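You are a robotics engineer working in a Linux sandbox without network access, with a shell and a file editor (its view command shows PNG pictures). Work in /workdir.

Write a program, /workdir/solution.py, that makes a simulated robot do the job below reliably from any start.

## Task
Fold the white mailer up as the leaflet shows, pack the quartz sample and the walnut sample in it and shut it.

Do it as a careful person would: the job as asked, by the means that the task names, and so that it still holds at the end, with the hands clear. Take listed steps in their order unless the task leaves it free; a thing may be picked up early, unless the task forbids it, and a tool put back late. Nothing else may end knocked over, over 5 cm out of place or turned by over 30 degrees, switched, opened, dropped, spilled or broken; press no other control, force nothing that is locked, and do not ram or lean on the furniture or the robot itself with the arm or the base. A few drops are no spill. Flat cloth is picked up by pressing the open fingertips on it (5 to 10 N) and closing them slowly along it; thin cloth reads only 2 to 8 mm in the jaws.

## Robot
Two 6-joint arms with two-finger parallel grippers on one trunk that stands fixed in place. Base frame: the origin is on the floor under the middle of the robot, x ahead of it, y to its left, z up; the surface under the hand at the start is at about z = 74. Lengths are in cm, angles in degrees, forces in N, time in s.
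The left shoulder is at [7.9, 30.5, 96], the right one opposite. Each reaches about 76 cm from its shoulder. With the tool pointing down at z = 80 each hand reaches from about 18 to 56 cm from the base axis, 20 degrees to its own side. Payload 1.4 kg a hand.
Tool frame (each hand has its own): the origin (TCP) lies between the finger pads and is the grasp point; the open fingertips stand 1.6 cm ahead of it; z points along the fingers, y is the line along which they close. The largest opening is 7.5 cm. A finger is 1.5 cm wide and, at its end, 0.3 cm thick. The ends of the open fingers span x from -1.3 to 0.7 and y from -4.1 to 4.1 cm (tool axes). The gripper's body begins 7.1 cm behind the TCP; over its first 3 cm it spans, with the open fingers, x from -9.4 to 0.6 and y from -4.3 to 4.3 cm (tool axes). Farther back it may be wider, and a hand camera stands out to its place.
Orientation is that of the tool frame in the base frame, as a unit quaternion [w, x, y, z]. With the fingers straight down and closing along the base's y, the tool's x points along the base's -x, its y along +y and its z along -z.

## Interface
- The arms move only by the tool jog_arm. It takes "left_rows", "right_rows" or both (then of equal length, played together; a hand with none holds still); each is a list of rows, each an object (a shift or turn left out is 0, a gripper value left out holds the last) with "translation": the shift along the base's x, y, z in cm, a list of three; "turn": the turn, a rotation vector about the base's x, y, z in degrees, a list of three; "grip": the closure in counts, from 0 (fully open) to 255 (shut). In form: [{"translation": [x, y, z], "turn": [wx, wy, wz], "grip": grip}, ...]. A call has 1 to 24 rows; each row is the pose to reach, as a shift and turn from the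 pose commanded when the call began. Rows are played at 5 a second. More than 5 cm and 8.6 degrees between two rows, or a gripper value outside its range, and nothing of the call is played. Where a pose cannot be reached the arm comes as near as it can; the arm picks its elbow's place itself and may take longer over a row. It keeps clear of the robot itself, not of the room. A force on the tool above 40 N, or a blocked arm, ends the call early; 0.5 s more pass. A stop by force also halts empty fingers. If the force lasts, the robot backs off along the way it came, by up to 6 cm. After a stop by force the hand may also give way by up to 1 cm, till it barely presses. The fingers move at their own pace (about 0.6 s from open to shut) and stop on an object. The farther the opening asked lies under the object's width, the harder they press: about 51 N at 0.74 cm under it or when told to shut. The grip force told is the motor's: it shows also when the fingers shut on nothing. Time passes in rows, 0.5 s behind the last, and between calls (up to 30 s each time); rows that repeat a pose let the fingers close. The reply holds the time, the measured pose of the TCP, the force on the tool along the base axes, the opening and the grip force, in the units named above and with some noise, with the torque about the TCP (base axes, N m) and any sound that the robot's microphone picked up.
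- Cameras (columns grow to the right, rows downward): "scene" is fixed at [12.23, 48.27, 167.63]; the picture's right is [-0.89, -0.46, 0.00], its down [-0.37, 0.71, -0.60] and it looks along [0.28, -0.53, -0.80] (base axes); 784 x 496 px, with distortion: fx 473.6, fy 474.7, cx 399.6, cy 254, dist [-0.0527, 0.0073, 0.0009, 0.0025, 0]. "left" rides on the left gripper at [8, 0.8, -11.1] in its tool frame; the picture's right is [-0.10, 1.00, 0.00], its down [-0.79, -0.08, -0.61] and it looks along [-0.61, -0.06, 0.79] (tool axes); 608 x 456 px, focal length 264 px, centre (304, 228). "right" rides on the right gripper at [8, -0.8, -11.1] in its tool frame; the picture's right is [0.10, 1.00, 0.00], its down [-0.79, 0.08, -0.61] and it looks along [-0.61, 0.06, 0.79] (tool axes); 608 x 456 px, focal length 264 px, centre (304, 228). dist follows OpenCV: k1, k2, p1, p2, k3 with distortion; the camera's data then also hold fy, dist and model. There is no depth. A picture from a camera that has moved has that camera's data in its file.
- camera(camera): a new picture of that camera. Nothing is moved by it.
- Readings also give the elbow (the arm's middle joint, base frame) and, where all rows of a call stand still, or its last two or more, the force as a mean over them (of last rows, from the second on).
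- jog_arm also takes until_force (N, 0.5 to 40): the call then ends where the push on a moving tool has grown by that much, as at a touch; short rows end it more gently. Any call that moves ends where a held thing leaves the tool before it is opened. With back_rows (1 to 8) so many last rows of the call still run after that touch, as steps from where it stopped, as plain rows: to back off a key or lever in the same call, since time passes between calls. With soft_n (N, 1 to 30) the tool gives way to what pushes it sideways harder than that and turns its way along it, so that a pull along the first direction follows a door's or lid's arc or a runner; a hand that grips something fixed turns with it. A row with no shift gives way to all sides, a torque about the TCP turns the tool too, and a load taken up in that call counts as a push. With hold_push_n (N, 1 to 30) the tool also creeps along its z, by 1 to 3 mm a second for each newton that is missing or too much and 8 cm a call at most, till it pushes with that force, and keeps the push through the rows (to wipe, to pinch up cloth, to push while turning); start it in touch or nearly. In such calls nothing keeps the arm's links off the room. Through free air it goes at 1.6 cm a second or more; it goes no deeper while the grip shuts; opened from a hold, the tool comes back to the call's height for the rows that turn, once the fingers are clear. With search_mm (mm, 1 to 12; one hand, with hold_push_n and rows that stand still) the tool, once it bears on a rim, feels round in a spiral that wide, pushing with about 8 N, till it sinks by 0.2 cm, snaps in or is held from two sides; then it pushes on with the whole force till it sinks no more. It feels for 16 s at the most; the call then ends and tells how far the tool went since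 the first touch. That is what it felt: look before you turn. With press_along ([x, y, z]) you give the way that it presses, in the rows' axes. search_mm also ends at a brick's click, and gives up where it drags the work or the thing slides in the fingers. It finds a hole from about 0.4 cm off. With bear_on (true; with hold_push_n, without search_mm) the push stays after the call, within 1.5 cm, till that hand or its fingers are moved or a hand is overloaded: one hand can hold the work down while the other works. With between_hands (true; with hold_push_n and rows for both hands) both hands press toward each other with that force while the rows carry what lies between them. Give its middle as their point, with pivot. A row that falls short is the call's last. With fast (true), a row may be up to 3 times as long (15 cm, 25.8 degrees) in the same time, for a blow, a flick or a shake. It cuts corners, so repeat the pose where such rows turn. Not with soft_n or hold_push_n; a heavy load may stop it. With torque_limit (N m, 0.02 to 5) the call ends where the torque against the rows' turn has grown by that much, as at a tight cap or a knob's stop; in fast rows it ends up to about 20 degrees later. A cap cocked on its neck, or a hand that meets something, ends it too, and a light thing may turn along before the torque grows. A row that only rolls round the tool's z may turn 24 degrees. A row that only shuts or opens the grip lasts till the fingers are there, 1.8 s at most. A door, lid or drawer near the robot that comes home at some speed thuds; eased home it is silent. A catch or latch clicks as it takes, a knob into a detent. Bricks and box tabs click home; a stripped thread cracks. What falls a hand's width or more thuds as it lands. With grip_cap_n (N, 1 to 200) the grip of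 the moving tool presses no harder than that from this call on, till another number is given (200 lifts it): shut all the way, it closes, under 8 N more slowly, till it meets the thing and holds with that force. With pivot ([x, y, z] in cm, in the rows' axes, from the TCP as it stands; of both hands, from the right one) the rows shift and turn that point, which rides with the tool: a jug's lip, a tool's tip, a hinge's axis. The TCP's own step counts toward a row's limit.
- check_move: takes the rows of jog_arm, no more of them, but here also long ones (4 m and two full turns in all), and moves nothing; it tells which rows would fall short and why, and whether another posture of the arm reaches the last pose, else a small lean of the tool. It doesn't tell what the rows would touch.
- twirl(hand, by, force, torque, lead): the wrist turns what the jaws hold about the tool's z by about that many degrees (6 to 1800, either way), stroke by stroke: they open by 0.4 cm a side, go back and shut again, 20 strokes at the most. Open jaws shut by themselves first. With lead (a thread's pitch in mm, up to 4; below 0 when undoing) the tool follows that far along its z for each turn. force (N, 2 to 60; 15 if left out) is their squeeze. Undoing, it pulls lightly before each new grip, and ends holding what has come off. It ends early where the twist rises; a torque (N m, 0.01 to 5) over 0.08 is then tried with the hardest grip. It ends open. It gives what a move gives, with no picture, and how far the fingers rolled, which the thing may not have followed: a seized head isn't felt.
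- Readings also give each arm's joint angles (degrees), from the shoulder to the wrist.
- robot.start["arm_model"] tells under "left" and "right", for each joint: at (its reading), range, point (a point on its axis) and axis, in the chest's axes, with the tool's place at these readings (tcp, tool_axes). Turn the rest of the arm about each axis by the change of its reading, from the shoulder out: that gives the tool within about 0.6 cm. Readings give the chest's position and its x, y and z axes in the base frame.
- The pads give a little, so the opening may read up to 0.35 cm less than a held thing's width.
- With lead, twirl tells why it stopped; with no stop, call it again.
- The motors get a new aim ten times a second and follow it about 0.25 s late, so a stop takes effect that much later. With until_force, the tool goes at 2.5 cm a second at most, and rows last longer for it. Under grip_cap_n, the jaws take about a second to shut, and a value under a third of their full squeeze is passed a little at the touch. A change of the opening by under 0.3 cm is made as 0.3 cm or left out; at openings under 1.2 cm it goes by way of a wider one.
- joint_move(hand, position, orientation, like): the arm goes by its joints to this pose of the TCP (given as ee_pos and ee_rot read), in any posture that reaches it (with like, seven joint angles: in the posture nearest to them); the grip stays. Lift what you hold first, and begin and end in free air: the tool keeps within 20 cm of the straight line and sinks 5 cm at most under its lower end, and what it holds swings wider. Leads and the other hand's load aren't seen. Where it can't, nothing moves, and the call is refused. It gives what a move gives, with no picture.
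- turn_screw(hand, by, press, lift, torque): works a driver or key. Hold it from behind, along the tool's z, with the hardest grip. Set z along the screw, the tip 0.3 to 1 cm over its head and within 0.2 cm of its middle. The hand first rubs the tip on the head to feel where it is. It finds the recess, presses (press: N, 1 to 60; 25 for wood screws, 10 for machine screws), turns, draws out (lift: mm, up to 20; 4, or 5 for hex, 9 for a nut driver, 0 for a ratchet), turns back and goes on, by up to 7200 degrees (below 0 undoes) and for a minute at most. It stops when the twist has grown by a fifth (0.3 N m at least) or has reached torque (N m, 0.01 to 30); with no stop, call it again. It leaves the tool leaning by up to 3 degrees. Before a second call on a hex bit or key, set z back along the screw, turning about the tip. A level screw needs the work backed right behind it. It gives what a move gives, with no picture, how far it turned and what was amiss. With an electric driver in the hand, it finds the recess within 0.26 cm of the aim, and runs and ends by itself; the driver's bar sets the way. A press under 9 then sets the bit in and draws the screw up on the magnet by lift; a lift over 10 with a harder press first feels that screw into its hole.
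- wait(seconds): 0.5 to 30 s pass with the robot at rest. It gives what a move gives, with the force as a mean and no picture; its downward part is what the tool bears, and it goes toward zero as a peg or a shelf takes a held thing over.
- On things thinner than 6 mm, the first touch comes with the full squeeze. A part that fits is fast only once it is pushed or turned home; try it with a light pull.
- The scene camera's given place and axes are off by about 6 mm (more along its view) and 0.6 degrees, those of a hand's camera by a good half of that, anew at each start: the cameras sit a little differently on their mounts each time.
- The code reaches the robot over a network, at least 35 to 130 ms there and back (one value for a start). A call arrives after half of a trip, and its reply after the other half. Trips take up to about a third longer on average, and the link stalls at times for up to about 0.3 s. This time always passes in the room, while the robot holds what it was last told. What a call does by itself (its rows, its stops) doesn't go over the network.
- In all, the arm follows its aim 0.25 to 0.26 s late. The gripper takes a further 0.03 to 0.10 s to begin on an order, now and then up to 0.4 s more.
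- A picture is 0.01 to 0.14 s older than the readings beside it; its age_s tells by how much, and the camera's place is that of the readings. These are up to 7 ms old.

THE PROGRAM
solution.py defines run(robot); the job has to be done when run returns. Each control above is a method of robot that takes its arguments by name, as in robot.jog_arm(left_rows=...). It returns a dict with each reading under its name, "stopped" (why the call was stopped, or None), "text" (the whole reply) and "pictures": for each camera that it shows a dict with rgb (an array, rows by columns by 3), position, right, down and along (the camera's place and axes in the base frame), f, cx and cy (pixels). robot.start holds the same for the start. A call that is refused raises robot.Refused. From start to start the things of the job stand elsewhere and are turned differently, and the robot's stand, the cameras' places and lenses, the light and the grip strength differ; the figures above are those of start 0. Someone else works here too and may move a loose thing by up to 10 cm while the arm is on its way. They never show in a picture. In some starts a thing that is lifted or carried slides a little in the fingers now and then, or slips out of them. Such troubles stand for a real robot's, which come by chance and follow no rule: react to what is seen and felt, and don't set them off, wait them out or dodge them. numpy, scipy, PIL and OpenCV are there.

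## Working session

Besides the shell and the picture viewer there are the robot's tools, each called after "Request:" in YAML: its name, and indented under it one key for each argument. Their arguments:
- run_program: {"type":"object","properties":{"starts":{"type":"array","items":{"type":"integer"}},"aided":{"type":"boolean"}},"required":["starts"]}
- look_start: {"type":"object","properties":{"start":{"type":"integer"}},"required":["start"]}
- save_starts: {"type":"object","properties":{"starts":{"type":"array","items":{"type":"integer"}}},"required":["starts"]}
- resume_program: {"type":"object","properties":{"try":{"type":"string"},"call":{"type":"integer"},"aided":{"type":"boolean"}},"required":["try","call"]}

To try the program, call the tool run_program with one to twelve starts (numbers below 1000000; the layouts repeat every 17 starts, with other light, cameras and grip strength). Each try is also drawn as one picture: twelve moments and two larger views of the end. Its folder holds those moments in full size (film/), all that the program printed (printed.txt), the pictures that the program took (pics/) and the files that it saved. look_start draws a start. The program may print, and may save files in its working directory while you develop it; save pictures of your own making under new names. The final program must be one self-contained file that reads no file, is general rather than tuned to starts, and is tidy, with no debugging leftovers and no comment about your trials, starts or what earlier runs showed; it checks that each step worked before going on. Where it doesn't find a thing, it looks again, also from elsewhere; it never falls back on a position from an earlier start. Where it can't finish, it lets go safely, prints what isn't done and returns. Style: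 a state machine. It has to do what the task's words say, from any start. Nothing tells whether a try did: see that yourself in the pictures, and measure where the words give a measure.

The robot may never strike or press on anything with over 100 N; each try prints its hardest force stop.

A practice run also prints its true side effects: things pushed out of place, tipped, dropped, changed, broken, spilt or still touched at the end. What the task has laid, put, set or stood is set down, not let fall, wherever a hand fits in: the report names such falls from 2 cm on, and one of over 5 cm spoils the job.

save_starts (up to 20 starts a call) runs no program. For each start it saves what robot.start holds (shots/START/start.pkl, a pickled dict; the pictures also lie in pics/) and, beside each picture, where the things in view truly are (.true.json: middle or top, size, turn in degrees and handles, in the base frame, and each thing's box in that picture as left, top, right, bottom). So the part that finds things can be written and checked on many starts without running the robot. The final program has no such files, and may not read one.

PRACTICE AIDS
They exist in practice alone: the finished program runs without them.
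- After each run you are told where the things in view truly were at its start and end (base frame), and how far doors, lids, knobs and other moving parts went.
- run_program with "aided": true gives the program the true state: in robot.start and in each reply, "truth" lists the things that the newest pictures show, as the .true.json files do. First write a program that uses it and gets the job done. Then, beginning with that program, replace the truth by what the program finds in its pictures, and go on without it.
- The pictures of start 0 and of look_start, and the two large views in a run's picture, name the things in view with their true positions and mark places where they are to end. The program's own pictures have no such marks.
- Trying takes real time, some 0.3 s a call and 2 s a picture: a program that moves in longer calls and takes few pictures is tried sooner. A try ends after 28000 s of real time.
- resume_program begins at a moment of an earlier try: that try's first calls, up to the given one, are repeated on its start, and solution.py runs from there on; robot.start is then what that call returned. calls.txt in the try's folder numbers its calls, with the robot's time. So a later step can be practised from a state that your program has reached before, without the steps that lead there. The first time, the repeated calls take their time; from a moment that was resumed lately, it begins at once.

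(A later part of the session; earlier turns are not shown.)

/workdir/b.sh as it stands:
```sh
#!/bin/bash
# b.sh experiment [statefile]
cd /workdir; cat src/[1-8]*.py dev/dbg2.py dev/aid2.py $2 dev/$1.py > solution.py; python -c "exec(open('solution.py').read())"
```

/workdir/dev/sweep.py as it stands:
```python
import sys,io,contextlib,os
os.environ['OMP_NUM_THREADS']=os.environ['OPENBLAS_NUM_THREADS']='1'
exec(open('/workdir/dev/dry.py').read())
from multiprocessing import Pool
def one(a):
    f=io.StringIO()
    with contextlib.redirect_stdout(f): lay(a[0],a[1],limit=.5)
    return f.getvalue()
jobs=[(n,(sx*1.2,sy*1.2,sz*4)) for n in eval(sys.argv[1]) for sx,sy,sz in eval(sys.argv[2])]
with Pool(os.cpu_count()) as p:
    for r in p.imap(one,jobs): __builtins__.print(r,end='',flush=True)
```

```bash
cd /workdir; cat src/80_lid.py; cat runs/068_start170005/printed.txt runs/068_start170006/printed.txt; sleep 200; tail -9 /tmp/bash_jobs.1000/d080dcfe8466/stdout
```

```text
WING_R, WING_Z = 4.3, 11.6
TUCK, FORK_LEAN = 5.82, 55


class Closer(SideFolder, WallFolder):
    """Creases the tuck flap and the wings, and shuts the lid."""

    def fold_wing(self, side):
        """Push a wing round from behind till it nearly lies on the lid."""
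        hand, name, place = WORKER[side], 'wing' + SIDES[side], self.held_box(WORKER[-side])
        at, lean = Stance(place, side), 68

        def push(angle):
            (c, s), gap = cos_sin(angle), np.interp(angle, (0, 150), (0.7, -0.2))
            back = at.axes @ heading(np.interp(angle, (20, 150), (-8, -42))) * cos_sin(lean)[1] + Z * cos_sin(lean)[0]
            axes = axes_from(-back, np.cross(back, Z) * side)
            crease = carry(place.frames()['lid'], (side * WING_X, 11.95 + WING_Z - WALL, 0))
            tip = crease + at.axes @ (WING_R * c + gap * s, -WING_R * s + gap * c, 0)
            return pose(tip - axes @ TIP, axes)
        start = place.angles[name] - 30
        self.go(hand, push(start), SHUT)
        self.move({hand: [push(angle) for angle in np.linspace(start, 160, 44)]})
        self.rig.wait(6)
        self.trace('held')
        self.move({hand: [push(angle) for angle in np.linspace(160, 70, 12)] + [withdrawn(push(70), 3)]})
        self.mailer = place.folded({name: 88})

    def fold_wings(self):
        for side in (-1, 1):
            name = 'wing' + SIDES[side]
            for _ in range(4):
                if self.mailer.angles[name] > 76:
                    break
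                self.face_front(0)
                self.hold(side)
                self.fold_wing(side)
                self.unhold(side)
                self.survey({'lid': (), name: (0, 45, 68)})
            else:
                raise Setback('a wing will not stay in')

    def on_lid(self, panel, radius, lid, tuck=0, gap=0.0):
        """A point outside the lid or the tuck flap, so far from its crease, as crosswise() counts places."""
        frame = self.mailer.level().folded({'lid': lid, 'tuck': tuck}).frames()[panel]
        return self.crosswise().local(carry(frame, PANELS[panel].crease + (0, radius, -CARD / 2 - gap)))

    def lower_lid(self):
        """Bring the lid down, its wings inside the side walls, while a fingertip stops the front wall."""
        if self.mailer.angles['lid'] > 40:
            return
        self.slide_box(Mailer.lying(max(38.0, self.edge + 8.5), 7, 180))
        at, hand, mate = self.crosswise(), 'right', 'left'
        stop = at.hand((0, -FLOOR_Y, 5.0), (0, -68))

        def push(angle, gap=0.0):
            tip = self.on_lid('lid', np.interp(angle, (0, 40), (10.2, 8.8)), angle, gap=gap)
            return at.hand(tip, (0, np.interp(angle, (0, 90), (58, 20))))
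        start = self.mailer.angles['lid']
        self.go(mate, withdrawn(stop, 2), SHUT)
        self.go(hand, push(start, 2.5), SHUT)
        self.confirm()
        self.move({mate: [stop], hand: [push(start, 0.6)]}, step=1)
        self.trace('stopped')
        self.move({hand: [push(angle) for angle in np.linspace(start, 62, 32)]})
        self.trace('lid 62')
        self.move({mate: [withdrawn(stop, 8)]})
        self.move({hand: [push(angle) for angle in np.linspace(62, 90, 12)]})
        self.rig.wait(5)
        self.trace('down')
        self.move({hand: [push(angle) for angle in np.linspace(90, 45, 10)] + [push(45, 2.5)]})
        self.mailer = self.mailer.folded({'lid': 52})
        self.survey({'lid': (20, 36, 44, 60)})
        if self.mailer.angles['lid'] < 40:
            raise Setback('the lid has not taken its crease')

    def back_up(self):
        """Set two fingertips behind the back wall, unless they are there."""
        at, hand = self.crosswise(), 'right'
        stops = [at.hand((0, FLOOR_Y + 0.35, 5.3), (0, lean), camera) for lean in (72, 62, 50) for camera in (90, -90)]
        if min(apart(stop, self.rig.target[hand])[0] for stop in stops) > 1.2:
            stop = max(stops, key=lambda tool: min(1.5, self.merit(hand, [withdrawn(tool, 2), tool])))
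            self.go(hand, withdrawn(stop, 2), 6.0)
            self.confirm()
            self.move({hand: [stop]}, step=1)

    def lead_tuck(self, jaws, way):
        """Take the jaws through states of the lid and the flap, aiming beyond by what the two hands give way."""
        rig, backward, backer, tucker = self.rig, self.crosswise().axes[:, 1], 'right', 'left'
        before = rig.strain(backer)
        for a, b in zip(way, way[1:]):
            give = np.clip((rig.strain(tucker) - rig.strain(backer) + before) @ backward, 0, 1.5) * backward
            rows = [jaws(*state) for state in np.linspace(a, b, 7)[1:]]
            self.move({tucker: [moved(tool, give) for tool, _ in rows]}, {tucker: [width for _, width in rows]})
            self.trace(str(np.round(b)))

    def crease_tuck(self):
        """Catch the tuck flap's end under the fingers' slanted edges, bend it down and push it toward the hinge."""
        if self.mailer.angles['tuck'] > 45:
            return
        self.back_up()
        at, hand = self.crosswise(), 'left'

        def jaws(lid, tuck, lean):
            return at.hand(self.on_lid('tuck', TUCK, lid, tuck), (0, -lean), -90) @ pose((1.6, 0, 1.05)), 5.0
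        start = self.mailer.angles['lid'], self.mailer.angles['tuck'], 0
        self.go(hand, moved(jaws(*start)[0], at.axes @ (0, -2, 2.5)), 5.0)
        self.lead_tuck(jaws, [start, start, (88, 0, 0), (87, 40, 0), (83, 50, 28), (68, 70, 32), (55, 90, 32),
                              (44, 108, 32)])
        self.rig.wait(4)
        self.trace('held')
        rows = [jaws(*state)[0] for state in np.linspace((44, 108, 32), (58, 55, 32), 10)]
        self.move({hand: rows + [moved(rows[-1], at.axes @ (0, -3, 1))]})
        self.mailer = self.mailer.folded({'lid': 50, 'tuck': 62})
        self.survey({'lid': (42, 58), 'tuck': (0, 25, 45)}, [hand])
        if self.mailer.angles['tuck'] < 45:
            raise Setback('the tuck flap has not taken its crease')

    def tuck_in(self):
        """Push the tuck flap in with one finger, and with the other press its crease down till it is behind the wall."""
        if self.tucked():
            return
        self.back_up()
        at, hand = self.crosswise(), 'left'
        across = np.array([0, *cos_sin(FORK_LEAN)])

        def jaws(lid, tuck, radius, slack):
            lower = self.on_lid('tuck', radius, lid, tuck)
            width = (self.on_lid('tuck', 0, lid, tuck) - lower) @ across + slack
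            return at.hand(lower + across * width / 2, (0, -FORK_LEAN)), width
        start = self.mailer.angles['lid'], self.mailer.angles['tuck'], 4.2, 2.0
        tool, width = jaws(*start)
        self.go(hand, withdrawn(tool, 2.5), width)
        self.lead_tuck(jaws, [start, start, (52, 82, 4.2, 2.0), (52, 100, 4.2, 1.8), (50, 110, 4.2, 1.2), (52, 110, 4.2, 0),
                              (60, 109, 3.7, 0), (68, 105, 3.2, 0.1)])
        away = moved(self.rig.target[hand], at.axes @ (across + (0, -2, 0.3)))
        off = [between(self.rig.target[hand], away, share) for share in (0.2, 0.4, 0.6, 0.8, 1)] + [withdrawn(away, 2)]
        self.move({hand: off}, {hand: self.rig.jaws[hand] + np.array([0.4, 0.8, 1.2, 1.6, 2, 2])})
        self.trace('let go')
        self.mailer = self.mailer.folded({'lid': 70, 'tuck': 103})
        self.survey({'lid': (44, 52, 60, 76, 88), 'tuck': (66, 85)}, [hand])
        if not self.tucked():
            raise Setback('the tuck flap is not behind the front wall')

    def tucked(self):
        """Whether the tuck flap's end is below the front wall's top, and not outside it."""
        _, y, z = self.on_lid('tuck', TUCK, self.mailer.angles['lid'], self.mailer.angles['tuck'])
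        return z < WALL and y > -FLOOR_Y - 0.5

    def press_lid(self):
        at, hand = self.crosswise(), 'left'

        def press(angle, gap=0.0):
            return at.hand(self.on_lid('lid', 9.3, angle, gap=gap), (0, -10))
        self.go(hand, press(self.mailer.angles['lid'], 2.5), SHUT)
        self.move({hand: [press(angle) for angle in np.linspace(self.mailer.angles['lid'], 90, 6)]}, step=1)
        self.bear_down(hand, press(90), 15)
        self.rig.wait(6)
        self.trace('pressed')
        self.move({hand: [press(90, 5)]}, step=1)
        self.mailer = self.mailer.folded({'lid': 90, 'tuck': 90})
        self.survey({'lid': (55, 70, 80), 'tuck': ()})
        if self.mailer.angles['lid'] < 87:
            raise Setback('the lid does not stay shut')



Setback while trying to crease the tuck flap: the tuck flap has not taken its crease.
Setback while trying to tuck the flap in: the tuck flap is not behind the front wall.
Done: the mailer is folded, packed and shut.
Setback while trying to move the samples aside: the jaws have missed a sample.
Done: the mailer is folded, packed and shut.
# 9 edge 28.4 off (1.2, 1.2, -4): calls 589 pics 174 rows 3871 cpu 64 
# 9 edge 28.4 off (1.2, -1.2, 4): calls 571 pics 168 rows 3752 cpu 65 
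# 9 edge 28.4 off (-1.2, 1.2, -4): calls 585 pics 174 rows 3869 cpu 75 
# 9 edge 28.4 off (-1.2, -1.2, 4): calls 573 pics 168 rows 3809 cpu 68 
# 9 edge 28.4 off (-1.2, -1.2, -4): calls 571 pics 168 rows 3825 cpu 65 
# 4 edge 33.4 off (1.2, 1.2, 4): calls 581 pics 171 rows 3749 cpu 61 slide_box/let_go rj6=0.3,lj6=0.3; lower_lid rj3=-2.4
# 4 edge 33.4 off (1.2, 1.2, -4): calls 595 pics 177 rows 3852 cpu 67 slide_box/let_go lj4=0.4,lj6=0.3
# 4 edge 33.4 off (1.2, -1.2, 4): calls 580 pics 171 rows 3759 cpu 64 slide_box/let_go rj6=0.3,lj6=0.3
# 4 edge 33.4 off (-1.2, 1.2, -4): calls 614 pics 183 rows 4019 cpu 68 
```

```bash
cd /workdir; printf "MAXSB=6\n" > /tmp/s.txt; ./b.sh c18 /tmp/s.txt
```

```text
(no output)
```

Request:
run_program:
  starts: [170001,170002,170010,170005,170006,255001,255002,255010,255011,255014,255003,255015]
  aided: true

```text
start 170001: the program ran to its end; ended at 1510 s after 673 calls; force stops 0; side effects: none; picture: runs/070_start170001/film.png
truly, at the start (base frame, cm): white mailer middle [41.5, -7.7, 74.1], turned -74.0 degrees; quartz sample middle [37.2, 21.2, 74.9], turned 24.0 degrees; white mailer inside top [41.9, -7.6, 74.3], turned -74.0 degrees; walnut sample middle [33.6, -48.5, 74.9], turned -23.0 degrees; white mailer left front ear middle [29.9, 1.5, 74.1], turned to -0.0 degrees (shut 90.0, open 0.0); white mailer left wall top middle [37.1, 8.2, 74.1], turned to 0.0 degrees (shut 90.0, open 0.0); white mailer left outer wall middle [38.0, 4.8, 74.1], turned to -0.0 degrees (shut 90.0, open 0.0); white mailer left inner wall middle [36.2, 11.5, 74.1], turned to 0.0 degrees (shut 90.0, open 0.0); white mailer right front ear middle [36.4, -21.6, 74.1], turned to -0.0 degrees (shut 90.0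, open 0.0); white mailer front wall middle [33.1, -10.1, 74.1], turned to 0.0 degrees (shut 90.0, open 0.0); white mailer right wall top middle [45.9, -23.6, 74.1], turned to 0.0 degrees (shut 90.0, open 0.0); white mailer right outer wall middle [45.0, -20.2, 74.1], turned to -0.0 degrees (shut 90.0, open 0.0); white mailer right inner wall middle [46.9, -26.9, 74.1], turned to 0.0 degrees (shut 90.0, open 0.0); white mailer left back ear middle [46.6, 6.2, 74.1], turned to 0.0 degrees (shut 90.0, open 0.0); white mailer right back ear middle [53.1, -16.9, 74.1], turned to 0.0 degrees (shut 90.0, open 0.0); white mailer back wall middle [50.0, -5.3, 74.1], turned to -0.0 degrees (shut 90.0, open 0.0)
truly, at the end (base frame, cm): white mailer front wall middle [37.8, 11.9, 77.3], turned to 89.5 degrees (shut 90.0, open 0.0); white mailer lid middle [37.8, 6.1, 80.2], turned to 91.5 degrees (shut 90.0, open 0.0); mailer leaflet middle [68.9, -45.9, 87.3], turned -79.0 degrees
truly, parts that move: white mailer left front ear turns from 90 (shut) to 0 (open) degrees: -0 at the start, -31.6 to 148.4 on the way, 89.5 at the end; white mailer left wall top turns from 90 (shut) to 0 (open) degrees: 0 at the start, 0 to 93 on the way, 92.6 at the end; white mailer left outer wall turns from 90 (shut) to 0 (open) degrees: -0 at the start, -0.7 to 90.4 on the way, 89.6 at the end; white mailer left inner wall turns from 90 (shut) to 0 (open) degrees: 0 at the start, 0 to 100 on the way, 86.7 at the end; white mailer right front ear turns from 90 (shut) to 0 (open) degrees: -0 at the start, -13.9 to 147.1 on the way, 89.5 at the end; white mailer front wall turns from 90 (shut) to 0 (open) degrees: 0 at the start, 0 to 149.5 on the way, 89.5 at the end; white mailer right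 wall top turns from 90 (shut) to 0 (open) degrees: 0 at the start, 0 to 99.5 on the way, 92.5 at the end; white mailer right outer wall turns from 90 (shut) to 0 (open) degrees: -0 at the start, -9.1 to 90.4 on the way, 89.6 at the end
Setback while trying to pack the samples: the jaws have missed a sample.
Done: the mailer is folded, packed and shut.

start 170002: the program ran to its end; ended at 1393 s after 612 calls; force stops 0; side effects: none; picture: runs/070_start170002/film.png
truly, at the start (base frame, cm): white mailer middle [53.5, 13.6, 74.1], turned 126.0 degrees; quartz sample middle [28.4, 30.8, 74.9], turned 176.0 degrees; white mailer inside top [53.2, 13.4, 74.3], turned 126.0 degrees; walnut sample middle [45.6, -16.4, 74.9], turned 115.0 degrees; white mailer tuck flap middle [32.8, -1.7, 74.1], turned to -0.0 degrees (shut 90.0, open 0.0); white mailer lid middle [39.5, 3.2, 74.1], turned to -0.0 degrees (shut 90.0, open 0.0); white mailer right back ear middle [39.5, 18.1, 74.1], turned to 0.0 degrees (shut 90.0, open 0.0); white mailer right inner wall middle [41.7, 29.6, 74.1], turned to 0.0 degrees (shut 90.0, open 0.0); white mailer right lid wing middle [32.9, 12.1, 74.1], turned to 0.0 degrees (shut 90.0, open 0.0); white mailer right wall top middle [43.8, 26.9, 74.1], turned to 0.0 degrees (shut 90.0, open 0.0); white mailer right outer wall middle [45.8, 24.1, 74.1], turned to -0.0 degrees (shut 90.0, open 0.0); white mailer left lid wing middle [46.0, -5.7, 74.1], turned to 0.0 degrees (shut 90.0, open 0.0); white mailer back wall middle [46.4, 8.4, 74.1], turned to -0.0 degrees (shut 90.0, open 0.0); white mailer right front ear middle [53.4, 28.4, 74.1], turned to -0.0 degrees (shut 90.0, open 0.0); white mailer left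 back ear middle [53.7, -1.2, 74.1], turned to 0.0 degrees (shut 90.0, open 0.0); white mailer front wall middle [60.6, 18.8, 74.1], turned to 0.0 degrees (shut 90.0, open 0.0)
truly, at the end (base frame, cm): white mailer front wall middle [38.3, 12.1, 77.3], turned to 89.5 degrees (shut 90.0, open 0.0); white mailer right wall top middle [28.9, 6.2, 80.4], turned to 92.6 degrees (shut 90.0, open 0.0); white mailer right lid wing middle [30.0, 6.1, 77.9], turned to 95.8 degrees (shut 90.0, open 0.0); white mailer right outer wall middle [28.6, 6.2, 77.3], turned to 89.6 degrees (shut 90.0, open 0.0); white mailer lid middle [38.4, 6.4, 80.2], turned to 91.5 degrees (shut 90.0, open 0.0); mailer leaflet middle [68.8, -43.4, 87.3], turned -91.0 degrees
truly, parts that move: white mailer tuck flap turns from 90 (shut) to 0 (open) degrees: -0 at the start, -0 to 112.6 on the way, 88.1 at the end; white mailer lid turns from 90 (shut) to 0 (open) degrees: -0 at the start, -3.7 to 91.5 on the way, 91.5 at the end; white mailer right back ear turns from 90 (shut) to 0 (open) degrees: 0 at the start, -40.6 to 150.5 on the way, 89.5 at the end; white mailer right inner wall turns from 90 (shut) to 0 (open) degrees: 0 at the start, 0 to 99.2 on the way, 86.7 at the end; white mailer right lid wing turns from 90 (shut) to 0 (open) degrees: 0 at the start, 0 to 162.7 on the way, 95.8 at the end; white mailer right wall top turns from 90 (shut) to 0 (open) degrees: 0 at the start, 0 to 99.3 on the way, 92.6 at the end; white mailer right outer wall turns from 90 (shut) to 0 (open) degrees: -0 at the start, -9 to 90.4 on the way, 89.6 at the end; white mailer left lid wing turns from 90 (shut) to 0 (open) degrees: 0 at the start, 0 to 157.8 on the way, 93 at the end
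Done: the mailer is folded, packed and shut.

start 170010: the program ran to its end; ended at 1282 s after 590 calls; force stops 0; side effects: none; picture: runs/070_start170010/film.png
truly, at the start (base frame, cm): white mailer middle [31.3, -10.9, 74.1], turned -129.0 degrees; quartz sample middle [33.0, 28.2, 74.9], turned 170.0 degrees; white mailer inside top [31.7, -11.1, 74.3], turned -129.0 degrees; walnut sample middle [26.2, -50.2, 74.9], turned -145.0 degrees; white mailer left front ear middle [32.2, 3.9, 74.1], turned to -0.0 degrees (shut 90.0, open 0.0); white mailer front wall middle [24.5, -5.3, 74.1], turned to 0.0 degrees (shut 90.0, open 0.0); white mailer left outer wall middle [39.6, -0.8, 74.1], turned to -0.0 degrees (shut 90.0, open 0.0); white mailer right back ear middle [30.5, -25.7, 74.1], turned to 0.0 degrees (shut 90.0, open 0.0); white mailer left wall top middle [41.8, 1.9, 74.1], turned to 0.0 degrees (shut 90.0, open 0.0); white mailer right outer wall middle [23.1, -21.0, 74.1], turned to -0.0 degrees (shut 90.0, open 0.0); white mailer right lid wing middle [37.9, -30.5, 74.1], turned to 0.0 degrees (shut 90.0, open 0.0); white mailer right wall top middle [20.9, -23.7, 74.1], turned to 0.0 degrees (shut 90.0, open 0.0); white mailer left inner wall middle [43.9, 4.5, 74.1], turned to 0.0 degrees (shut 90.0, open 0.0); white mailer right inner wall middle [18.8, -26.3, 74.1], turned to 0.0 degrees (shut 90.0, open 0.0); white mailer back wall middle [38.2, -16.5, 74.1], turned to -0.0 degrees (shut 90.0, open 0.0); white mailer lid middle [44.9, -21.9, 74.1], turned to -0.0 degrees (shut 90.0, open 0.0)
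truly, at the end (base frame, cm): white mailer front wall middle [38.0, 12.3, 77.3], turned to 89.5 degrees (shut 90.0, open 0.0); white mailer right wall top middle [28.4, 6.7, 80.4], turned to 92.6 degrees (shut 90.0, open 0.0); white mailer right lid wing middle [29.4, 6.6, 77.9], turned to 95.1 degrees (shut 90.0, open 0.0); white mailer right outer wall middle [28.1, 6.7, 77.3], turned to 89.6 degrees (shut 90.0, open 0.0); white mailer lid middle [37.9, 6.5, 80.2], turned to 91.5 degrees (shut 90.0, open 0.0); mailer leaflet middle [69.3, -50.8, 87.3], turned -103.0 degrees
truly, parts that move: white mailer left front ear turns from 90 (shut) to 0 (open) degrees: -0 at the start, -28.4 to 151.7 on the way, 89.5 at the end; white mailer front wall turns from 90 (shut) to 0 (open) degrees: 0 at the start, 0 to 148.7 on the way, 89.5 at the end; white mailer left outer wall turns from 90 (shut) to 0 (open) degrees: -0 at the start, -0.9 to 90.4 on the way, 89.6 at the end; white mailer right back ear turns from 90 (shut) to 0 (open) degrees: 0 at the start, -27.9 to 151.1 on the way, 89.5 at the end; white mailer left wall top turns from 90 (shut) to 0 (open) degrees: 0 at the start, 0 to 92.9 on the way, 92.6 at the end; white mailer right outer wall turns from 90 (shut) to 0 (open) degrees: -0 at the start, -8.7 to 90.4 on the way, 89.6 at the end; white mailer right lid wing turns from 90 (shut) to 0 (open) degrees: 0 at the start, 0 to 161.4 on the way, 95.1 at the end; white mailer right wall top turns from 90 (shut) to 0 (open) degrees: 0 at the start, 0 to 99.2 on the way, 92.6 at the end
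Done: the mailer is folded, packed and shut.

start 170005: the program ran to its end; ended at 1369 s after 632 calls; force stops 0; side effects: none; picture: runs/070_start170005/film.png
truly, at the start (base frame, cm): white mailer middle [39.0, -6.7, 74.1], turned -72.0 degrees; quartz sample middle [59.3, 19.0, 74.9], turned -28.0 degrees; white mailer inside top [39.4, -6.6, 74.3], turned -72.0 degrees; walnut sample middle [54.1, -29.7, 74.9], turned -100.0 degrees; white mailer left inner wall middle [32.9, 12.3, 74.1], turned to 0.0 degrees (shut 90.0, open 0.0); white mailer right inner wall middle [45.1, -25.7, 74.1], turned to 0.0 degrees (shut 90.0, open 0.0); white mailer right front ear middle [34.4, -20.8, 74.1], turned to -0.0 degrees (shut 90.0, open 0.0); white mailer right wall top middle [44.0, -22.4, 74.1], turned to 0.0 degrees (shut 90.0, open 0.0); white mailer left wall top middle [34.0, 9.0, 74.1], turned to 0.0 degrees (shut 90.0, open 0.0); white mailer right outer wall middle [43.0, -19.1, 74.1], turned to -0.0 degrees (shut 90.0, open 0.0); white mailer left outer wall middle [35.0, 5.7, 74.1], turned to -0.0 degrees (shut 90.0, open 0.0); white mailer left back ear middle [43.6, 7.4, 74.1], turned to 0.0 degrees (shut 90.0, open 0.0)
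truly, at the end (base frame, cm): white mailer front wall middle [37.8, 12.3, 77.3], turned to 89.5 degrees (shut 90.0, open 0.0); white mailer tuck flap middle [37.8, 12.0, 77.2], turned to 88.1 degrees (shut 90.0, open 0.0); white mailer right wall top middle [28.3, 6.6, 80.4], turned to 91.2 degrees (shut 90.0, open 0.0); white mailer right lid wing middle [29.3, 6.4, 77.9], turned to 95.1 degrees (shut 90.0, open 0.0); white mailer right outer wall middle [28.0, 6.6, 77.3], turned to 89.6 degrees (shut 90.0, open 0.0); white mailer lid middle [37.8, 6.6, 80.2], turned to 91.5 degrees (shut 90.0, open 0.0); white mailer left wall top middle [47.4, 6.7, 80.4], turned to 91.2 degrees (shut 90.0, open 0.0)
truly, parts that move: white mailer left inner wall turns from 90 (shut) to 0 (open) degrees: 0 at the start, 0 to 107.5 on the way, 88.2 at the end; white mailer right inner wall turns from 90 (shut) to 0 (open) degrees: 0 at the start, 0 to 106.1 on the way, 88.2 at the end; white mailer right front ear turns from 90 (shut) to 0 (open) degrees: -0 at the start, -26.1 to 148.7 on the way, 89.5 at the end; white mailer right wall top turns from 90 (shut) to 0 (open) degrees: 0 at the start, 0 to 99.4 on the way, 91.2 at the end; white mailer left wall top turns from 90 (shut) to 0 (open) degrees: 0 at the start, 0 to 91.7 on the way, 91.2 at the end; white mailer right outer wall turns from 90 (shut) to 0 (open) degrees: -0 at the start, -9.3 to 90.4 on the way, 89.6 at the end; white mailer left outer wall turns from 90 (shut) to 0 (open) degrees: -0 at the start, -0.9 to 90.4 on the way, 89.6 at the end; white mailer left back ear turns from 90 (shut) to 0 (open) degrees: 0 at the start, -25.5 to 153.7 on the way, 89.5 at the end
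Done: the mailer is folded, packed and shut.

start 170006: the program ran to its end; ended at 1471 s after 681 calls; force stops 0; side effects: none; picture: runs/070_start170006/film.png
truly, at the start (base frame, cm): white mailer middle [40.3, -5.1, 74.1], turned -121.0 degrees; quartz sample middle [36.6, 18.6, 74.9], turned -48.0 degrees; white mailer inside top [40.6, -5.3, 74.3], turned -121.0 degrees; walnut sample middle [50.0, -51.8, 74.9], turned 62.0 degrees; white mailer right inner wall middle [29.9, -22.1, 74.1], turned to 0.0 degrees (shut 90.0, open 0.0); white mailer right wall top middle [31.7, -19.2, 74.1], turned to 0.0 degrees (shut 90.0, open 0.0); white mailer right outer wall middle [33.5, -16.2, 74.1], turned to -0.0 degrees (shut 90.0, open 0.0); white mailer right back ear middle [41.4, -19.9, 74.1], turned to 0.0 degrees (shut 90.0, open 0.0); white mailer front wall middle [32.8, -0.5, 74.1], turned to 0.0 degrees (shut 90.0, open 0.0); white mailer right front ear middle [26.6, -10.8, 74.1], turned to -0.0 degrees (shut 90.0, open 0.0); white mailer left front ear middle [39.1, 9.6, 74.1], turned to -0.0 degrees (shut 90.0, open 0.0); white mailer right lid wing middle [49.5, -23.6, 74.1], turned to 0.0 degrees (shut 90.0, open 0.0); white mailer back wall middle [47.8, -9.7, 74.1], turned to -0.0 degrees (shut 90.0, open 0.0); white mailer left outer wall middle [47.0, 6.0, 74.1], turned to -0.0 degrees (shut 90.0, open 0.0); white mailer left wall top middle [48.8, 9.0, 74.1], turned to 0.0 degrees (shut 90.0, open 0.0); white mailer lid middle [55.2, -14.2, 74.1], turned to -0.0 degrees (shut 90.0, open 0.0)
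truly, at the end (base frame, cm): white mailer front wall middle [38.0, 11.9, 77.3], turned to 89.5 degrees (shut 90.0, open 0.0); white mailer right wall top middle [28.5, 6.3, 80.5], turned to 89.1 degrees (shut 90.0, open 0.0); white mailer right lid wing middle [29.5, 6.2, 77.9], turned to 95.4 degrees (shut 90.0, open 0.0); white mailer right outer wall middle [28.1, 6.3, 77.3], turned to 89.6 degrees (shut 90.0, open 0.0); white mailer lid middle [38.0, 6.2, 80.2], turned to 91.4 degrees (shut 90.0, open 0.0)
truly, parts that move: white mailer right inner wall turns from 90 (shut) to 0 (open) degrees: 0 at the start, 0 to 106.9 on the way, 90.2 at the end; white mailer right wall top turns from 90 (shut) to 0 (open) degrees: 0 at the start, 0 to 99.4 on the way, 89.1 at the end; white mailer right outer wall turns from 90 (shut) to 0 (open) degrees: -0 at the start, -9 to 90.4 on the way, 89.6 at the end; white mailer right back ear turns from 90 (shut) to 0 (open) degrees: 0 at the start, -45.7 to 147.6 on the way, 89.5 at the end; white mailer front wall turns from 90 (shut) to 0 (open) degrees: 0 at the start, 0 to 148.6 on the way, 89.5 at the end; white mailer right front ear turns from 90 (shut) to 0 (open) degrees: -0 at the start, -28.1 to 143.2 on the way, 89.5 at the end; white mailer left front ear turns from 90 (shut) to 0 (open) degrees: -0 at the start, -28.1 to 155.1 on the way, 89.5 at the end; white mailer right lid wing turns from 90 (shut) to 0 (open) degrees: 0 at the start, 0 to 161.9 on the way, 95.4 at the end
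Setback while trying to pack the samples: the jaws have missed a sample.
Done: the mailer is folded, packed and shut.

start 255001: the program ran to its end; ended at 1406 s after 667 calls; force stops 0; side effects: none; picture: runs/070_start255001/film.png
truly, at the start (base frame, cm): white mailer middle [41.5, -7.7, 74.1], turned -74.0 degrees; quartz sample middle [37.2, 21.2, 74.9], turned 24.0 degrees; white mailer inside top [41.9, -7.6, 74.3], turned -74.0 degrees; walnut sample middle [33.6, -48.5, 74.9], turned -23.0 degrees; white mailer left front ear middle [29.9, 1.5, 74.1], turned to -0.0 degrees (shut 90.0, open 0.0); white mailer left outer wall middle [38.0, 4.8, 74.1], turned to -0.0 degrees (shut 90.0, open 0.0); white mailer left wall top middle [37.1, 8.2, 74.1], turned to 0.0 degrees (shut 90.0, open 0.0); white mailer left inner wall middle [36.2, 11.5, 74.1], turned to 0.0 degrees (shut 90.0, open 0.0); white mailer front wall middle [33.1, -10.1, 74.1], turned to 0.0 degrees (shut 90.0, open 0.0); white mailer right front ear middle [36.4, -21.6, 74.1], turned to -0.0 degrees (shut 90.0, open 0.0); white mailer left back ear middle [46.6, 6.2, 74.1], turned to 0.0 degrees (shut 90.0, open 0.0); white mailer right wall top middle [45.9, -23.6, 74.1], turned to 0.0 degrees (shut 90.0, open 0.0); white mailer right outer wall middle [45.0, -20.2, 74.1], turned to -0.0 degrees (shut 90.0, open 0.0); white mailer right inner wall middle [46.9, -26.9, 74.1], turned to 0.0 degrees (shut 90.0, open 0.0); white mailer back wall middle [50.0, -5.3, 74.1], turned to -0.0 degrees (shut 90.0, open 0.0); white mailer left lid wing middle [55.4, 7.6, 74.1], turned to 0.0 degrees (shut 90.0, open 0.0)
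truly, at the end (base frame, cm): white mailer front wall middle [37.3, 12.5, 77.3], turned to 89.5 degrees (shut 90.0, open 0.0); white mailer right wall top middle [27.9, 6.7, 80.4], turned to 92.3 degrees (shut 90.0, open 0.0); white mailer right lid wing middle [28.9, 6.6, 77.9], turned to 93.8 degrees (shut 90.0, open 0.0); white mailer right outer wall middle [27.6, 6.7, 77.3], turned to 89.6 degrees (shut 90.0, open 0.0); white mailer lid middle [37.4, 6.8, 80.2], turned to 91.5 degrees (shut 90.0, open 0.0); mailer leaflet middle [68.9, -45.9, 87.3], turned -79.0 degrees; white mailer left wall top middle [46.9, 7.0, 80.4], turned to 92.3 degrees (shut 90.0, open 0.0)
truly, parts that move: white mailer left front ear turns from 90 (shut) to 0 (open) degrees: -0 at the start, -24.6 to 146.2 on the way, 89.5 at the end; white mailer left outer wall turns from 90 (shut) to 0 (open) degrees: -0 at the start, -0.8 to 90.4 on the way, 89.6 at the end; white mailer left wall top turns from 90 (shut) to 0 (open) degrees: 0 at the start, 0 to 92.9 on the way, 92.3 at the end; white mailer left inner wall turns from 90 (shut) to 0 (open) degrees: 0 at the start, 0 to 110 on the way, 87.1 at the end; white mailer front wall turns from 90 (shut) to 0 (open) degrees: 0 at the start, 0 to 147 on the way, 89.5 at the end; white mailer right front ear turns from 90 (shut) to 0 (open) degrees: -0 at the start, -24.6 to 150.6 on the way, 89.5 at the end; white mailer left back ear turns from 90 (shut) to 0 (open) degrees: 0 at the start, -39.7 to 153 on the way, 89.5 at the end; white mailer right wall top turns from 90 (shut) to 0 (open) degrees: 0 at the start, 0 to 99.4 on the way, 92.3 at the end
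Done: the mailer is folded, packed and shut.

start 255002: the program ran to its end; ended at 1322 s after 604 calls; force stops 0; side effects: none; picture: runs/070_start255002/film.png
truly, at the start (base frame, cm): white mailer middle [53.5, 13.6, 74.1], turned 126.0 degrees; quartz sample middle [28.4, 30.8, 74.9], turned 176.0 degrees; white mailer inside top [53.2, 13.4, 74.3], turned 126.0 degrees; walnut sample middle [45.6, -16.4, 74.9], turned 115.0 degrees; white mailer right inner wall middle [41.7, 29.6, 74.1], turned to 0.0 degrees (shut 90.0, open 0.0); white mailer right wall top middle [43.8, 26.9, 74.1], turned to 0.0 degrees (shut 90.0, open 0.0); white mailer right back ear middle [39.5, 18.1, 74.1], turned to 0.0 degrees (shut 90.0, open 0.0); white mailer right outer wall middle [45.8, 24.1, 74.1], turned to -0.0 degrees (shut 90.0, open 0.0); white mailer right lid wing middle [32.9, 12.1, 74.1], turned to 0.0 degrees (shut 90.0, open 0.0); white mailer right front ear middle [53.4, 28.4, 74.1], turned to -0.0 degrees (shut 90.0, open 0.0); white mailer back wall middle [46.4, 8.4, 74.1], turned to -0.0 degrees (shut 90.0, open 0.0); white mailer lid middle [39.5, 3.2, 74.1], turned to -0.0 degrees (shut 90.0, open 0.0); white mailer front wall middle [60.6, 18.8, 74.1], turned to 0.0 degrees (shut 90.0, open 0.0); white mailer tuck flap middle [32.8, -1.7, 74.1], turned to -0.0 degrees (shut 90.0, open 0.0); white mailer left back ear middle [53.7, -1.2, 74.1], turned to 0.0 degrees (shut 90.0, open 0.0); white mailer left lid wing middle [46.0, -5.7, 74.1], turned to 0.0 degrees (shut 90.0, open 0.0)
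truly, at the end (base frame, cm): white mailer front wall middle [38.0, 12.5, 77.3], turned to 89.4 degrees (shut 90.0, open 0.0); white mailer right wall top middle [28.5, 6.8, 80.4], turned to 92.8 degrees (shut 90.0, open 0.0); white mailer right lid wing middle [29.6, 6.7, 77.9], turned to 95.0 degrees (shut 90.0, open 0.0); white mailer right outer wall middle [28.2, 6.8, 77.3], turned to 89.6 degrees (shut 90.0, open 0.0); white mailer lid middle [38.1, 6.8, 80.2], turned to 91.5 degrees (shut 90.0, open 0.0); mailer leaflet middle [68.8, -43.4, 87.3], turned -91.0 degrees; white mailer left wall top middle [47.6, 6.9, 80.4], turned to 92.2 degrees (shut 90.0, open 0.0)
truly, parts that move: white mailer right inner wall turns from 90 (shut) to 0 (open) degrees: 0 at the start, 0 to 99 on the way, 86.5 at the end; white mailer right wall top turns from 90 (shut) to 0 (open) degrees: 0 at the start, 0 to 99.4 on the way, 92.8 at the end; white mailer right back ear turns from 90 (shut) to 0 (open) degrees: 0 at the start, -25.7 to 148.3 on the way, 89.5 at the end; white mailer right outer wall turns from 90 (shut) to 0 (open) degrees: -0 at the start, -9 to 90.4 on the way, 89.6 at the end; white mailer right lid wing turns from 90 (shut) to 0 (open) degrees: 0 at the start, 0 to 161.3 on the way, 95 at the end; white mailer right front ear turns from 90 (shut) to 0 (open) degrees: -0 at the start, -24.7 to 147.9 on the way, 89.5 at the end; white mailer back wall turns from 90 (shut) to 0 (open) degrees: -0 at the start, -1.1 to 147.1 on the way, 90.9 at the end; white mailer lid turns from 90 (shut) to 0 (open) degrees: -0 at the start, -3.9 to 91.5 on the way, 91.5 at the end
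Done: the mailer is folded, packed and shut.

start 255010: the program ran to its end; ended at 1394 s after 634 calls; force stops 0; side effects: none; picture: runs/070_start255010/film.png
truly, at the start (base frame, cm): white mailer middle [31.3, -10.9, 74.1], turned -129.0 degrees; quartz sample middle [33.0, 28.2, 74.9], turned 170.0 degrees; white mailer inside top [31.7, -11.1, 74.3], turned -129.0 degrees; walnut sample middle [26.2, -50.2, 74.9], turned -145.0 degrees; white mailer right back ear middle [30.5, -25.7, 74.1], turned to 0.0 degrees (shut 90.0, open 0.0); white mailer right outer wall middle [23.1, -21.0, 74.1], turned to -0.0 degrees (shut 90.0, open 0.0); white mailer right wall top middle [20.9, -23.7, 74.1], turned to 0.0 degrees (shut 90.0, open 0.0); white mailer right inner wall middle [18.8, -26.3, 74.1], turned to 0.0 degrees (shut 90.0, open 0.0); white mailer right lid wing middle [37.9, -30.5, 74.1], turned to 0.0 degrees (shut 90.0, open 0.0); white mailer back wall middle [38.2, -16.5, 74.1], turned to -0.0 degrees (shut 90.0, open 0.0); white mailer right front ear middle [17.1, -14.7, 74.1], turned to -0.0 degrees (shut 90.0, open 0.0); white mailer lid middle [44.9, -21.9, 74.1], turned to -0.0 degrees (shut 90.0, open 0.0); white mailer front wall middle [24.6, -5.3, 74.1], turned to 0.0 degrees (shut 90.0, open 0.0); white mailer tuck flap middle [51.3, -27.1, 74.1], turned to -0.0 degrees (shut 90.0, open 0.0); white mailer left back ear middle [45.6, -7.1, 74.1], turned to 0.0 degrees (shut 90.0, open 0.0); white mailer left lid wing middle [51.9, -13.4, 74.1], turned to 0.0 degrees (shut 90.0, open 0.0)
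truly, at the end (base frame, cm): white mailer front wall middle [37.7, 11.8, 77.3], turned to 89.5 degrees (shut 90.0, open 0.0); white mailer right outer wall middle [27.9, 6.1, 77.3], turned to 89.6 degrees (shut 90.0, open 0.0); white mailer lid middle [37.8, 6.1, 80.2], turned to 91.5 degrees (shut 90.0, open 0.0); mailer leaflet middle [69.3, -50.8, 87.3], turned -103.0 degrees
truly, parts that move: white mailer right back ear turns from 90 (shut) to 0 (open) degrees: 0 at the start, -42.7 to 149 on the way, 89.5 at the end; white mailer right outer wall turns from 90 (shut) to 0 (open) degrees: -0 at the start, -8.7 to 90.4 on the way, 89.6 at the end; white mailer right wall top turns from 90 (shut) to 0 (open) degrees: 0 at the start, 0 to 99.6 on the way, 88.6 at the end; white mailer right inner wall turns from 90 (shut) to 0 (open) degrees: 0 at the start, 0 to 110.2 on the way, 90.8 at the end; white mailer right lid wing turns from 90 (shut) to 0 (open) degrees: 0 at the start, 0 to 163 on the way, 96.1 at the end; white mailer back wall turns from 90 (shut) to 0 (open) degrees: -0 at the start, -1.2 to 152.1 on the way, 90.9 at the end; white mailer right front ear turns from 90 (shut) to 0 (open) degrees: -0 at the start, -28 to 144.8 on the way, 89.5 at the end; white mailer lid turns from 90 (shut) to 0 (open) degrees: -0 at the start, -3.3 to 91.5 on the way, 91.5 at the end
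Setback while trying to shut the lid: the lid does not stay shut.
Done: the mailer is folded, packed and shut.

start 255011: the program ran to its end; ended at 1546 s after 704 calls; force stops 0; side effects: none; picture: runs/070_start255011/film.png
truly, at the start (base frame, cm): white mailer middle [38.2, -2.2, 74.1], turned -173.0 degrees; quartz sample middle [35.7, 31.2, 74.9], turned -27.0 degrees; white mailer inside top [38.2, -2.6, 74.3], turned -173.0 degrees; walnut sample middle [42.3, -41.6, 74.9], turned 35.0 degrees; white mailer right back ear middle [27.3, -12.3, 74.1], turned to 0.0 degrees (shut 90.0, open 0.0); white mailer right lid wing middle [29.3, -20.9, 74.1], turned to 0.0 degrees (shut 90.0, open 0.0); white mailer back wall middle [39.2, -11.0, 74.1], turned to -0.0 degrees (shut 90.0, open 0.0); white mailer front wall middle [37.1, 6.5, 74.1], turned to 0.0 degrees (shut 90.0, open 0.0); white mailer right front ear middle [25.2, 4.9, 74.1], turned to -0.0 degrees (shut 90.0, open 0.0); white mailer right outer wall middle [25.3, -3.8, 74.1], turned to -0.0 degrees (shut 90.0, open 0.0); white mailer lid middle [40.3, -19.6, 74.1], turned to -0.0 degrees (shut 90.0, open 0.0); white mailer right wall top middle [21.8, -4.2, 74.1], turned to -0.0 degrees (shut 90.0, open 0.0); white mailer right inner wall middle [18.4, -4.6, 74.1], turned to -0.0 degrees (shut 90.0, open 0.0); white mailer tuck flap middle [41.2, -27.8, 74.1], turned to -0.0 degrees (shut 90.0, open 0.0); white mailer left front ear middle [49.0, 7.8, 74.1], turned to -0.0 degrees (shut 90.0, open 0.0); white mailer left back ear middle [51.1, -9.4, 74.1], turned to 0.0 degrees (shut 90.0, open 0.0)
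truly, at the end (base frame, cm): white mailer front wall middle [37.7, 12.1, 77.3], turned to 89.5 degrees (shut 90.0, open 0.0); white mailer right wall top middle [28.3, 6.3, 80.4], turned to 90.8 degrees (shut 90.0, open 0.0); white mailer right lid wing middle [29.3, 6.2, 77.9], turned to 95.8 degrees (shut 90.0, open 0.0); white mailer right outer wall middle [27.9, 6.3, 77.3], turned to 89.6 degrees (shut 90.0, open 0.0); white mailer lid middle [37.8, 6.4, 80.2], turned to 91.4 degrees (shut 90.0, open 0.0)
truly, parts that move: white mailer right back ear turns from 90 (shut) to 0 (open) degrees: 0 at the start, -44 to 150.8 on the way, 89.5 at the end; white mailer right lid wing turns from 90 (shut) to 0 (open) degrees: 0 at the start, 0 to 162.6 on the way, 95.8 at the end; white mailer back wall turns from 90 (shut) to 0 (open) degrees: -0 at the start, -1.2 to 152.6 on the way, 90.9 at the end; white mailer front wall turns from 90 (shut) to 0 (open) degrees: 0 at the start, -0.1 to 148.4 on the way, 89.5 at the end; white mailer right front ear turns from 90 (shut) to 0 (open) degrees: -0 at the start, -27.8 to 144.9 on the way, 89.5 at the end; white mailer right outer wall turns from 90 (shut) to 0 (open) degrees: -0 at the start, -8 to 90.4 on the way, 89.6 at the end; white mailer lid turns from 90 (shut) to 0 (open) degrees: -0 at the start, -3.7 to 91.5 on the way, 91.4 at the end; white mailer right wall top turns from 90 (shut) to 0 (open) degrees: -0 at the start, -0 to 99.3 on the way, 90.8 at the end
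Setback while trying to fold the ears in: an ear will not stay in.
Done: the mailer is folded, packed and shut.

start 255014: the program ran to its end; ended at 1338 s after 626 calls; force stops 0; side effects: none; picture: runs/070_start255014/film.png
truly, at the start (base frame, cm): white mailer middle [39.6, -15.0, 74.1], turned -40.0 degrees; quartz sample middle [34.7, 11.8, 74.9], turned -13.0 degrees; white mailer inside top [39.9, -14.7, 74.3], turned -40.0 degrees; walnut sample middle [31.5, -42.5, 74.9], turned -55.0 degrees; white mailer left inner wall middle [24.3, -2.3, 74.1], turned to 0.0 degrees (shut 90.0, open 0.0); white mailer left wall top middle [26.9, -4.5, 74.1], turned to 0.0 degrees (shut 90.0, open 0.0); white mailer left outer wall middle [29.6, -6.7, 74.1], turned to -0.0 degrees (shut 90.0, open 0.0); white mailer left back ear middle [35.9, -0.7, 74.1], turned to 0.0 degrees (shut 90.0, open 0.0); white mailer front wall middle [34.0, -21.8, 74.1], turned to 0.0 degrees (shut 90.0, open 0.0); white mailer left front ear middle [24.9, -14.0, 74.1], turned to -0.0 degrees (shut 90.0, open 0.0); white mailer right front ear middle [43.3, -29.3, 74.1], turned to -0.0 degrees (shut 90.0, open 0.0); white mailer left lid wing middle [42.3, 5.5, 74.1], turned to 0.0 degrees (shut 90.0, open 0.0); white mailer back wall middle [45.3, -8.2, 74.1], turned to -0.0 degrees (shut 90.0, open 0.0); white mailer right outer wall middle [49.6, -23.3, 74.1], turned to -0.0 degrees (shut 90.0, open 0.0); white mailer lid middle [50.8, -1.6, 74.1], turned to -0.0 degrees (shut 90.0, open 0.0); white mailer right wall top middle [52.3, -25.5, 74.1], turned to 0.0 degrees (shut 90.0, open 0.0)
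truly, at the end (base frame, cm): white mailer front wall middle [37.6, 12.1, 77.3], turned to 89.5 degrees (shut 90.0, open 0.0); white mailer tuck flap middle [37.6, 11.8, 77.2], turned to 88.1 degrees (shut 90.0, open 0.0); white mailer right wall top middle [28.1, 6.4, 80.4], turned to 92.7 degrees (shut 90.0, open 0.0); white mailer right outer wall middle [27.7, 6.4, 77.3], turned to 89.6 degrees (shut 90.0, open 0.0); white mailer right inner wall middle [28.4, 6.4, 77.3], turned to 86.6 degrees (shut 90.0, open 0.0); white mailer lid middle [37.6, 6.3, 80.2], turned to 91.5 degrees (shut 90.0, open 0.0)
truly, parts that move: white mailer left inner wall turns from 90 (shut) to 0 (open) degrees: 0 at the start, 0 to 99.5 on the way, 86.7 at the end; white mailer left wall top turns from 90 (shut) to 0 (open) degrees: 0 at the start, 0 to 99.3 on the way, 92.6 at the end; white mailer left outer wall turns from 90 (shut) to 0 (open) degrees: -0 at the start, -0.8 to 90.4 on the way, 89.6 at the end; white mailer left back ear turns from 90 (shut) to 0 (open) degrees: 0 at the start, -28.9 to 152.7 on the way, 89.5 at the end; white mailer front wall turns from 90 (shut) to 0 (open) degrees: 0 at the start, 0 to 148.6 on the way, 89.5 at the end; white mailer left front ear turns from 90 (shut) to 0 (open) degrees: -0 at the start, -28.1 to 149.3 on the way, 89.5 at the end; white mailer right front ear turns from 90 (shut) to 0 (open) degrees: -0 at the start, -28.1 to 147.8 on the way, 89.5 at the end; white mailer left lid wing turns from 90 (shut) to 0 (open) degrees: 0 at the start, 0 to 160.1 on the way, 94.3 at the end
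Done: the mailer is folded, packed and shut.

start 255003: the program ran to its end; ended at 1285 s after 585 calls; force stops 0; side effects: none; picture: runs/070_start255003/film.png
truly, at the start (base frame, cm): white mailer middle [43.6, -1.7, 74.1], turned -167.0 degrees; quartz sample middle [47.6, 28.5, 74.9], turned 165.0 degrees; white mailer inside top [43.6, -2.1, 74.3], turned -167.0 degrees; walnut sample middle [44.5, -50.4, 74.9], turned -176.0 degrees; white mailer right lid wing middle [36.8, -21.2, 74.1], turned to 0.0 degrees (shut 90.0, open 0.0); white mailer right back ear middle [33.8, -12.9, 74.1], turned to 0.0 degrees (shut 90.0, open 0.0); white mailer lid middle [47.5, -18.7, 74.1], turned to -0.0 degrees (shut 90.0, open 0.0); white mailer tuck flap middle [49.4, -26.8, 74.1], turned to -0.0 degrees (shut 90.0, open 0.0); white mailer back wall middle [45.6, -10.3, 74.1], turned to -0.0 degrees (shut 90.0, open 0.0); white mailer right wall top middle [27.5, -5.5, 74.1], turned to -0.0 degrees (shut 90.0, open 0.0); white mailer right outer wall middle [30.9, -4.7, 74.1], turned to -0.0 degrees (shut 90.0, open 0.0); white mailer right inner wall middle [24.2, -6.2, 74.1], turned to -0.0 degrees (shut 90.0, open 0.0); white mailer left lid wing middle [58.3, -16.2, 74.1], turned to 0.0 degrees (shut 90.0, open 0.0); white mailer right front ear middle [29.9, 4.0, 74.1], turned to -0.0 degrees (shut 90.0, open 0.0); white mailer left back ear middle [57.2, -7.4, 74.1], turned to 0.0 degrees (shut 90.0, open 0.0); white mailer front wall middle [41.6, 6.8, 74.1], turned to 0.0 degrees (shut 90.0, open 0.0)
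truly, at the end (base frame, cm): white mailer front wall middle [37.5, 12.2, 77.3], turned to 89.5 degrees (shut 90.0, open 0.0); white mailer right wall top middle [28.0, 6.5, 80.4], turned to 92.5 degrees (shut 90.0, open 0.0); white mailer right lid wing middle [29.0, 6.4, 77.9], turned to 93.7 degrees (shut 90.0, open 0.0); white mailer right outer wall middle [27.7, 6.5, 77.3], turned to 89.6 degrees (shut 90.0, open 0.0); white mailer lid middle [37.5, 6.5, 80.2], turned to 91.5 degrees (shut 90.0, open 0.0); white mailer left wall top middle [47.1, 6.5, 80.4], turned to 92.1 degrees (shut 90.0, open 0.0)
truly, parts that move: white mailer right lid wing turns from 90 (shut) to 0 (open) degrees: 0 at the start, 0 to 159 on the way, 93.7 at the end; white mailer right back ear turns from 90 (shut) to 0 (open) degrees: 0 at the start, -33.7 to 147.5 on the way, 89.5 at the end; white mailer lid turns from 90 (shut) to 0 (open) degrees: -0 at the start, -3.6 to 91.5 on the way, 91.5 at the end; white mailer tuck flap turns from 90 (shut) to 0 (open) degrees: -0 at the start, -0 to 107.6 on the way, 88.1 at the end; white mailer back wall turns from 90 (shut) to 0 (open) degrees: -0 at the start, -1 to 149.7 on the way, 90.9 at the end; white mailer right wall top turns from 90 (shut) to 0 (open) degrees: -0 at the start, -0 to 93.2 on the way, 92.5 at the end; white mailer right outer wall turns from 90 (shut) to 0 (open) degrees: -0 at the start, -9.1 to 90.4 on the way, 89.6 at the end; white mailer right inner wall turns from 90 (shut) to 0 (open) degrees: -0 at the start, -0 to 99.1 on the way, 86.9 at the end
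Done: the mailer is folded, packed and shut.

start 255015: the program ran to its end; ended at 1328 s after 620 calls; force stops 0; side effects: none; picture: runs/070_start255015/film.png
truly, at the start (base frame, cm): white mailer middle [44.5, -3.3, 74.1], turned -92.0 degrees; quartz sample middle [50.2, 36.2, 74.9], turned -170.0 degrees; white mailer inside top [44.9, -3.3, 74.3], turned -92.0 degrees; walnut sample middle [46.2, -32.1, 74.9], turned -80.0 degrees; white mailer right front ear middle [35.3, -14.9, 74.1], turned to -0.0 degrees (shut 90.0, open 0.0); white mailer front wall middle [35.7, -2.9, 74.1], turned to 0.0 degrees (shut 90.0, open 0.0); white mailer right outer wall middle [43.9, -16.3, 74.1], turned to -0.0 degrees (shut 90.0, open 0.0); white mailer right wall top middle [43.8, -19.7, 74.1], turned to 0.0 degrees (shut 90.0, open 0.0); white mailer left front ear middle [36.3, 9.1, 74.1], turned to -0.0 degrees (shut 90.0, open 0.0); white mailer right inner wall middle [43.6, -23.2, 74.1], turned to 0.0 degrees (shut 90.0, open 0.0); white mailer left wall top middle [45.2, 13.2, 74.1], turned to 0.0 degrees (shut 90.0, open 0.0); white mailer left inner wall middle [45.3, 16.6, 74.1], turned to 0.0 degrees (shut 90.0, open 0.0); white mailer left outer wall middle [45.0, 9.7, 74.1], turned to -0.0 degrees (shut 90.0, open 0.0); white mailer right back ear middle [52.6, -15.6, 74.1], turned to 0.0 degrees (shut 90.0, open 0.0); white mailer back wall middle [53.3, -3.6, 74.1], turned to -0.0 degrees (shut 90.0, open 0.0); white mailer left back ear middle [53.6, 8.4, 74.1], turned to 0.0 degrees (shut 90.0, open 0.0)
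truly, at the end (base frame, cm): white mailer middle [37.8, 6.5, 74.1], turned -180.0 degrees; white mailer front wall middle [37.8, 12.1, 77.3], turned to 89.5 degrees (shut 90.0, open 0.0); white mailer right wall top middle [28.3, 6.4, 80.4], turned to 92.4 degrees (shut 90.0, open 0.0); white mailer right lid wing middle [29.3, 6.3, 77.9], turned to 95.1 degrees (shut 90.0, open 0.0); white mailer right outer wall middle [27.9, 6.4, 77.3], turned to 89.6 degrees (shut 90.0, open 0.0); white mailer lid middle [37.8, 6.4, 80.2], turned to 91.5 degrees (shut 90.0, open 0.0)
truly, parts that move: white mailer right front ear turns from 90 (shut) to 0 (open) degrees: -0 at the start, -27.8 to 145.4 on the way, 89.5 at the end; white mailer front wall turns from 90 (shut) to 0 (open) degrees: 0 at the start, 0 to 148.4 on the way, 89.5 at the end; white mailer right outer wall turns from 90 (shut) to 0 (open) degrees: -0 at the start, -9.7 to 90.4 on the way, 89.6 at the end; white mailer right wall top turns from 90 (shut) to 0 (open) degrees: 0 at the start, 0 to 99.4 on the way, 92.4 at the end; white mailer left front ear turns from 90 (shut) to 0 (open) degrees: -0 at the start, -27.8 to 149.3 on the way, 89.5 at the end; white mailer right inner wall turns from 90 (shut) to 0 (open) degrees: 0 at the start, 0 to 110.7 on the way, 86.9 at the end; white mailer left wall top turns from 90 (shut) to 0 (open) degrees: 0 at the start, 0 to 99.4 on the way, 92.4 at the end; white mailer left inner wall turns from 90 (shut) to 0 (open) degrees: 0 at the start, 0 to 111 on the way, 86.9 at the end
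Done: the mailer is folded, packed and shut.
```

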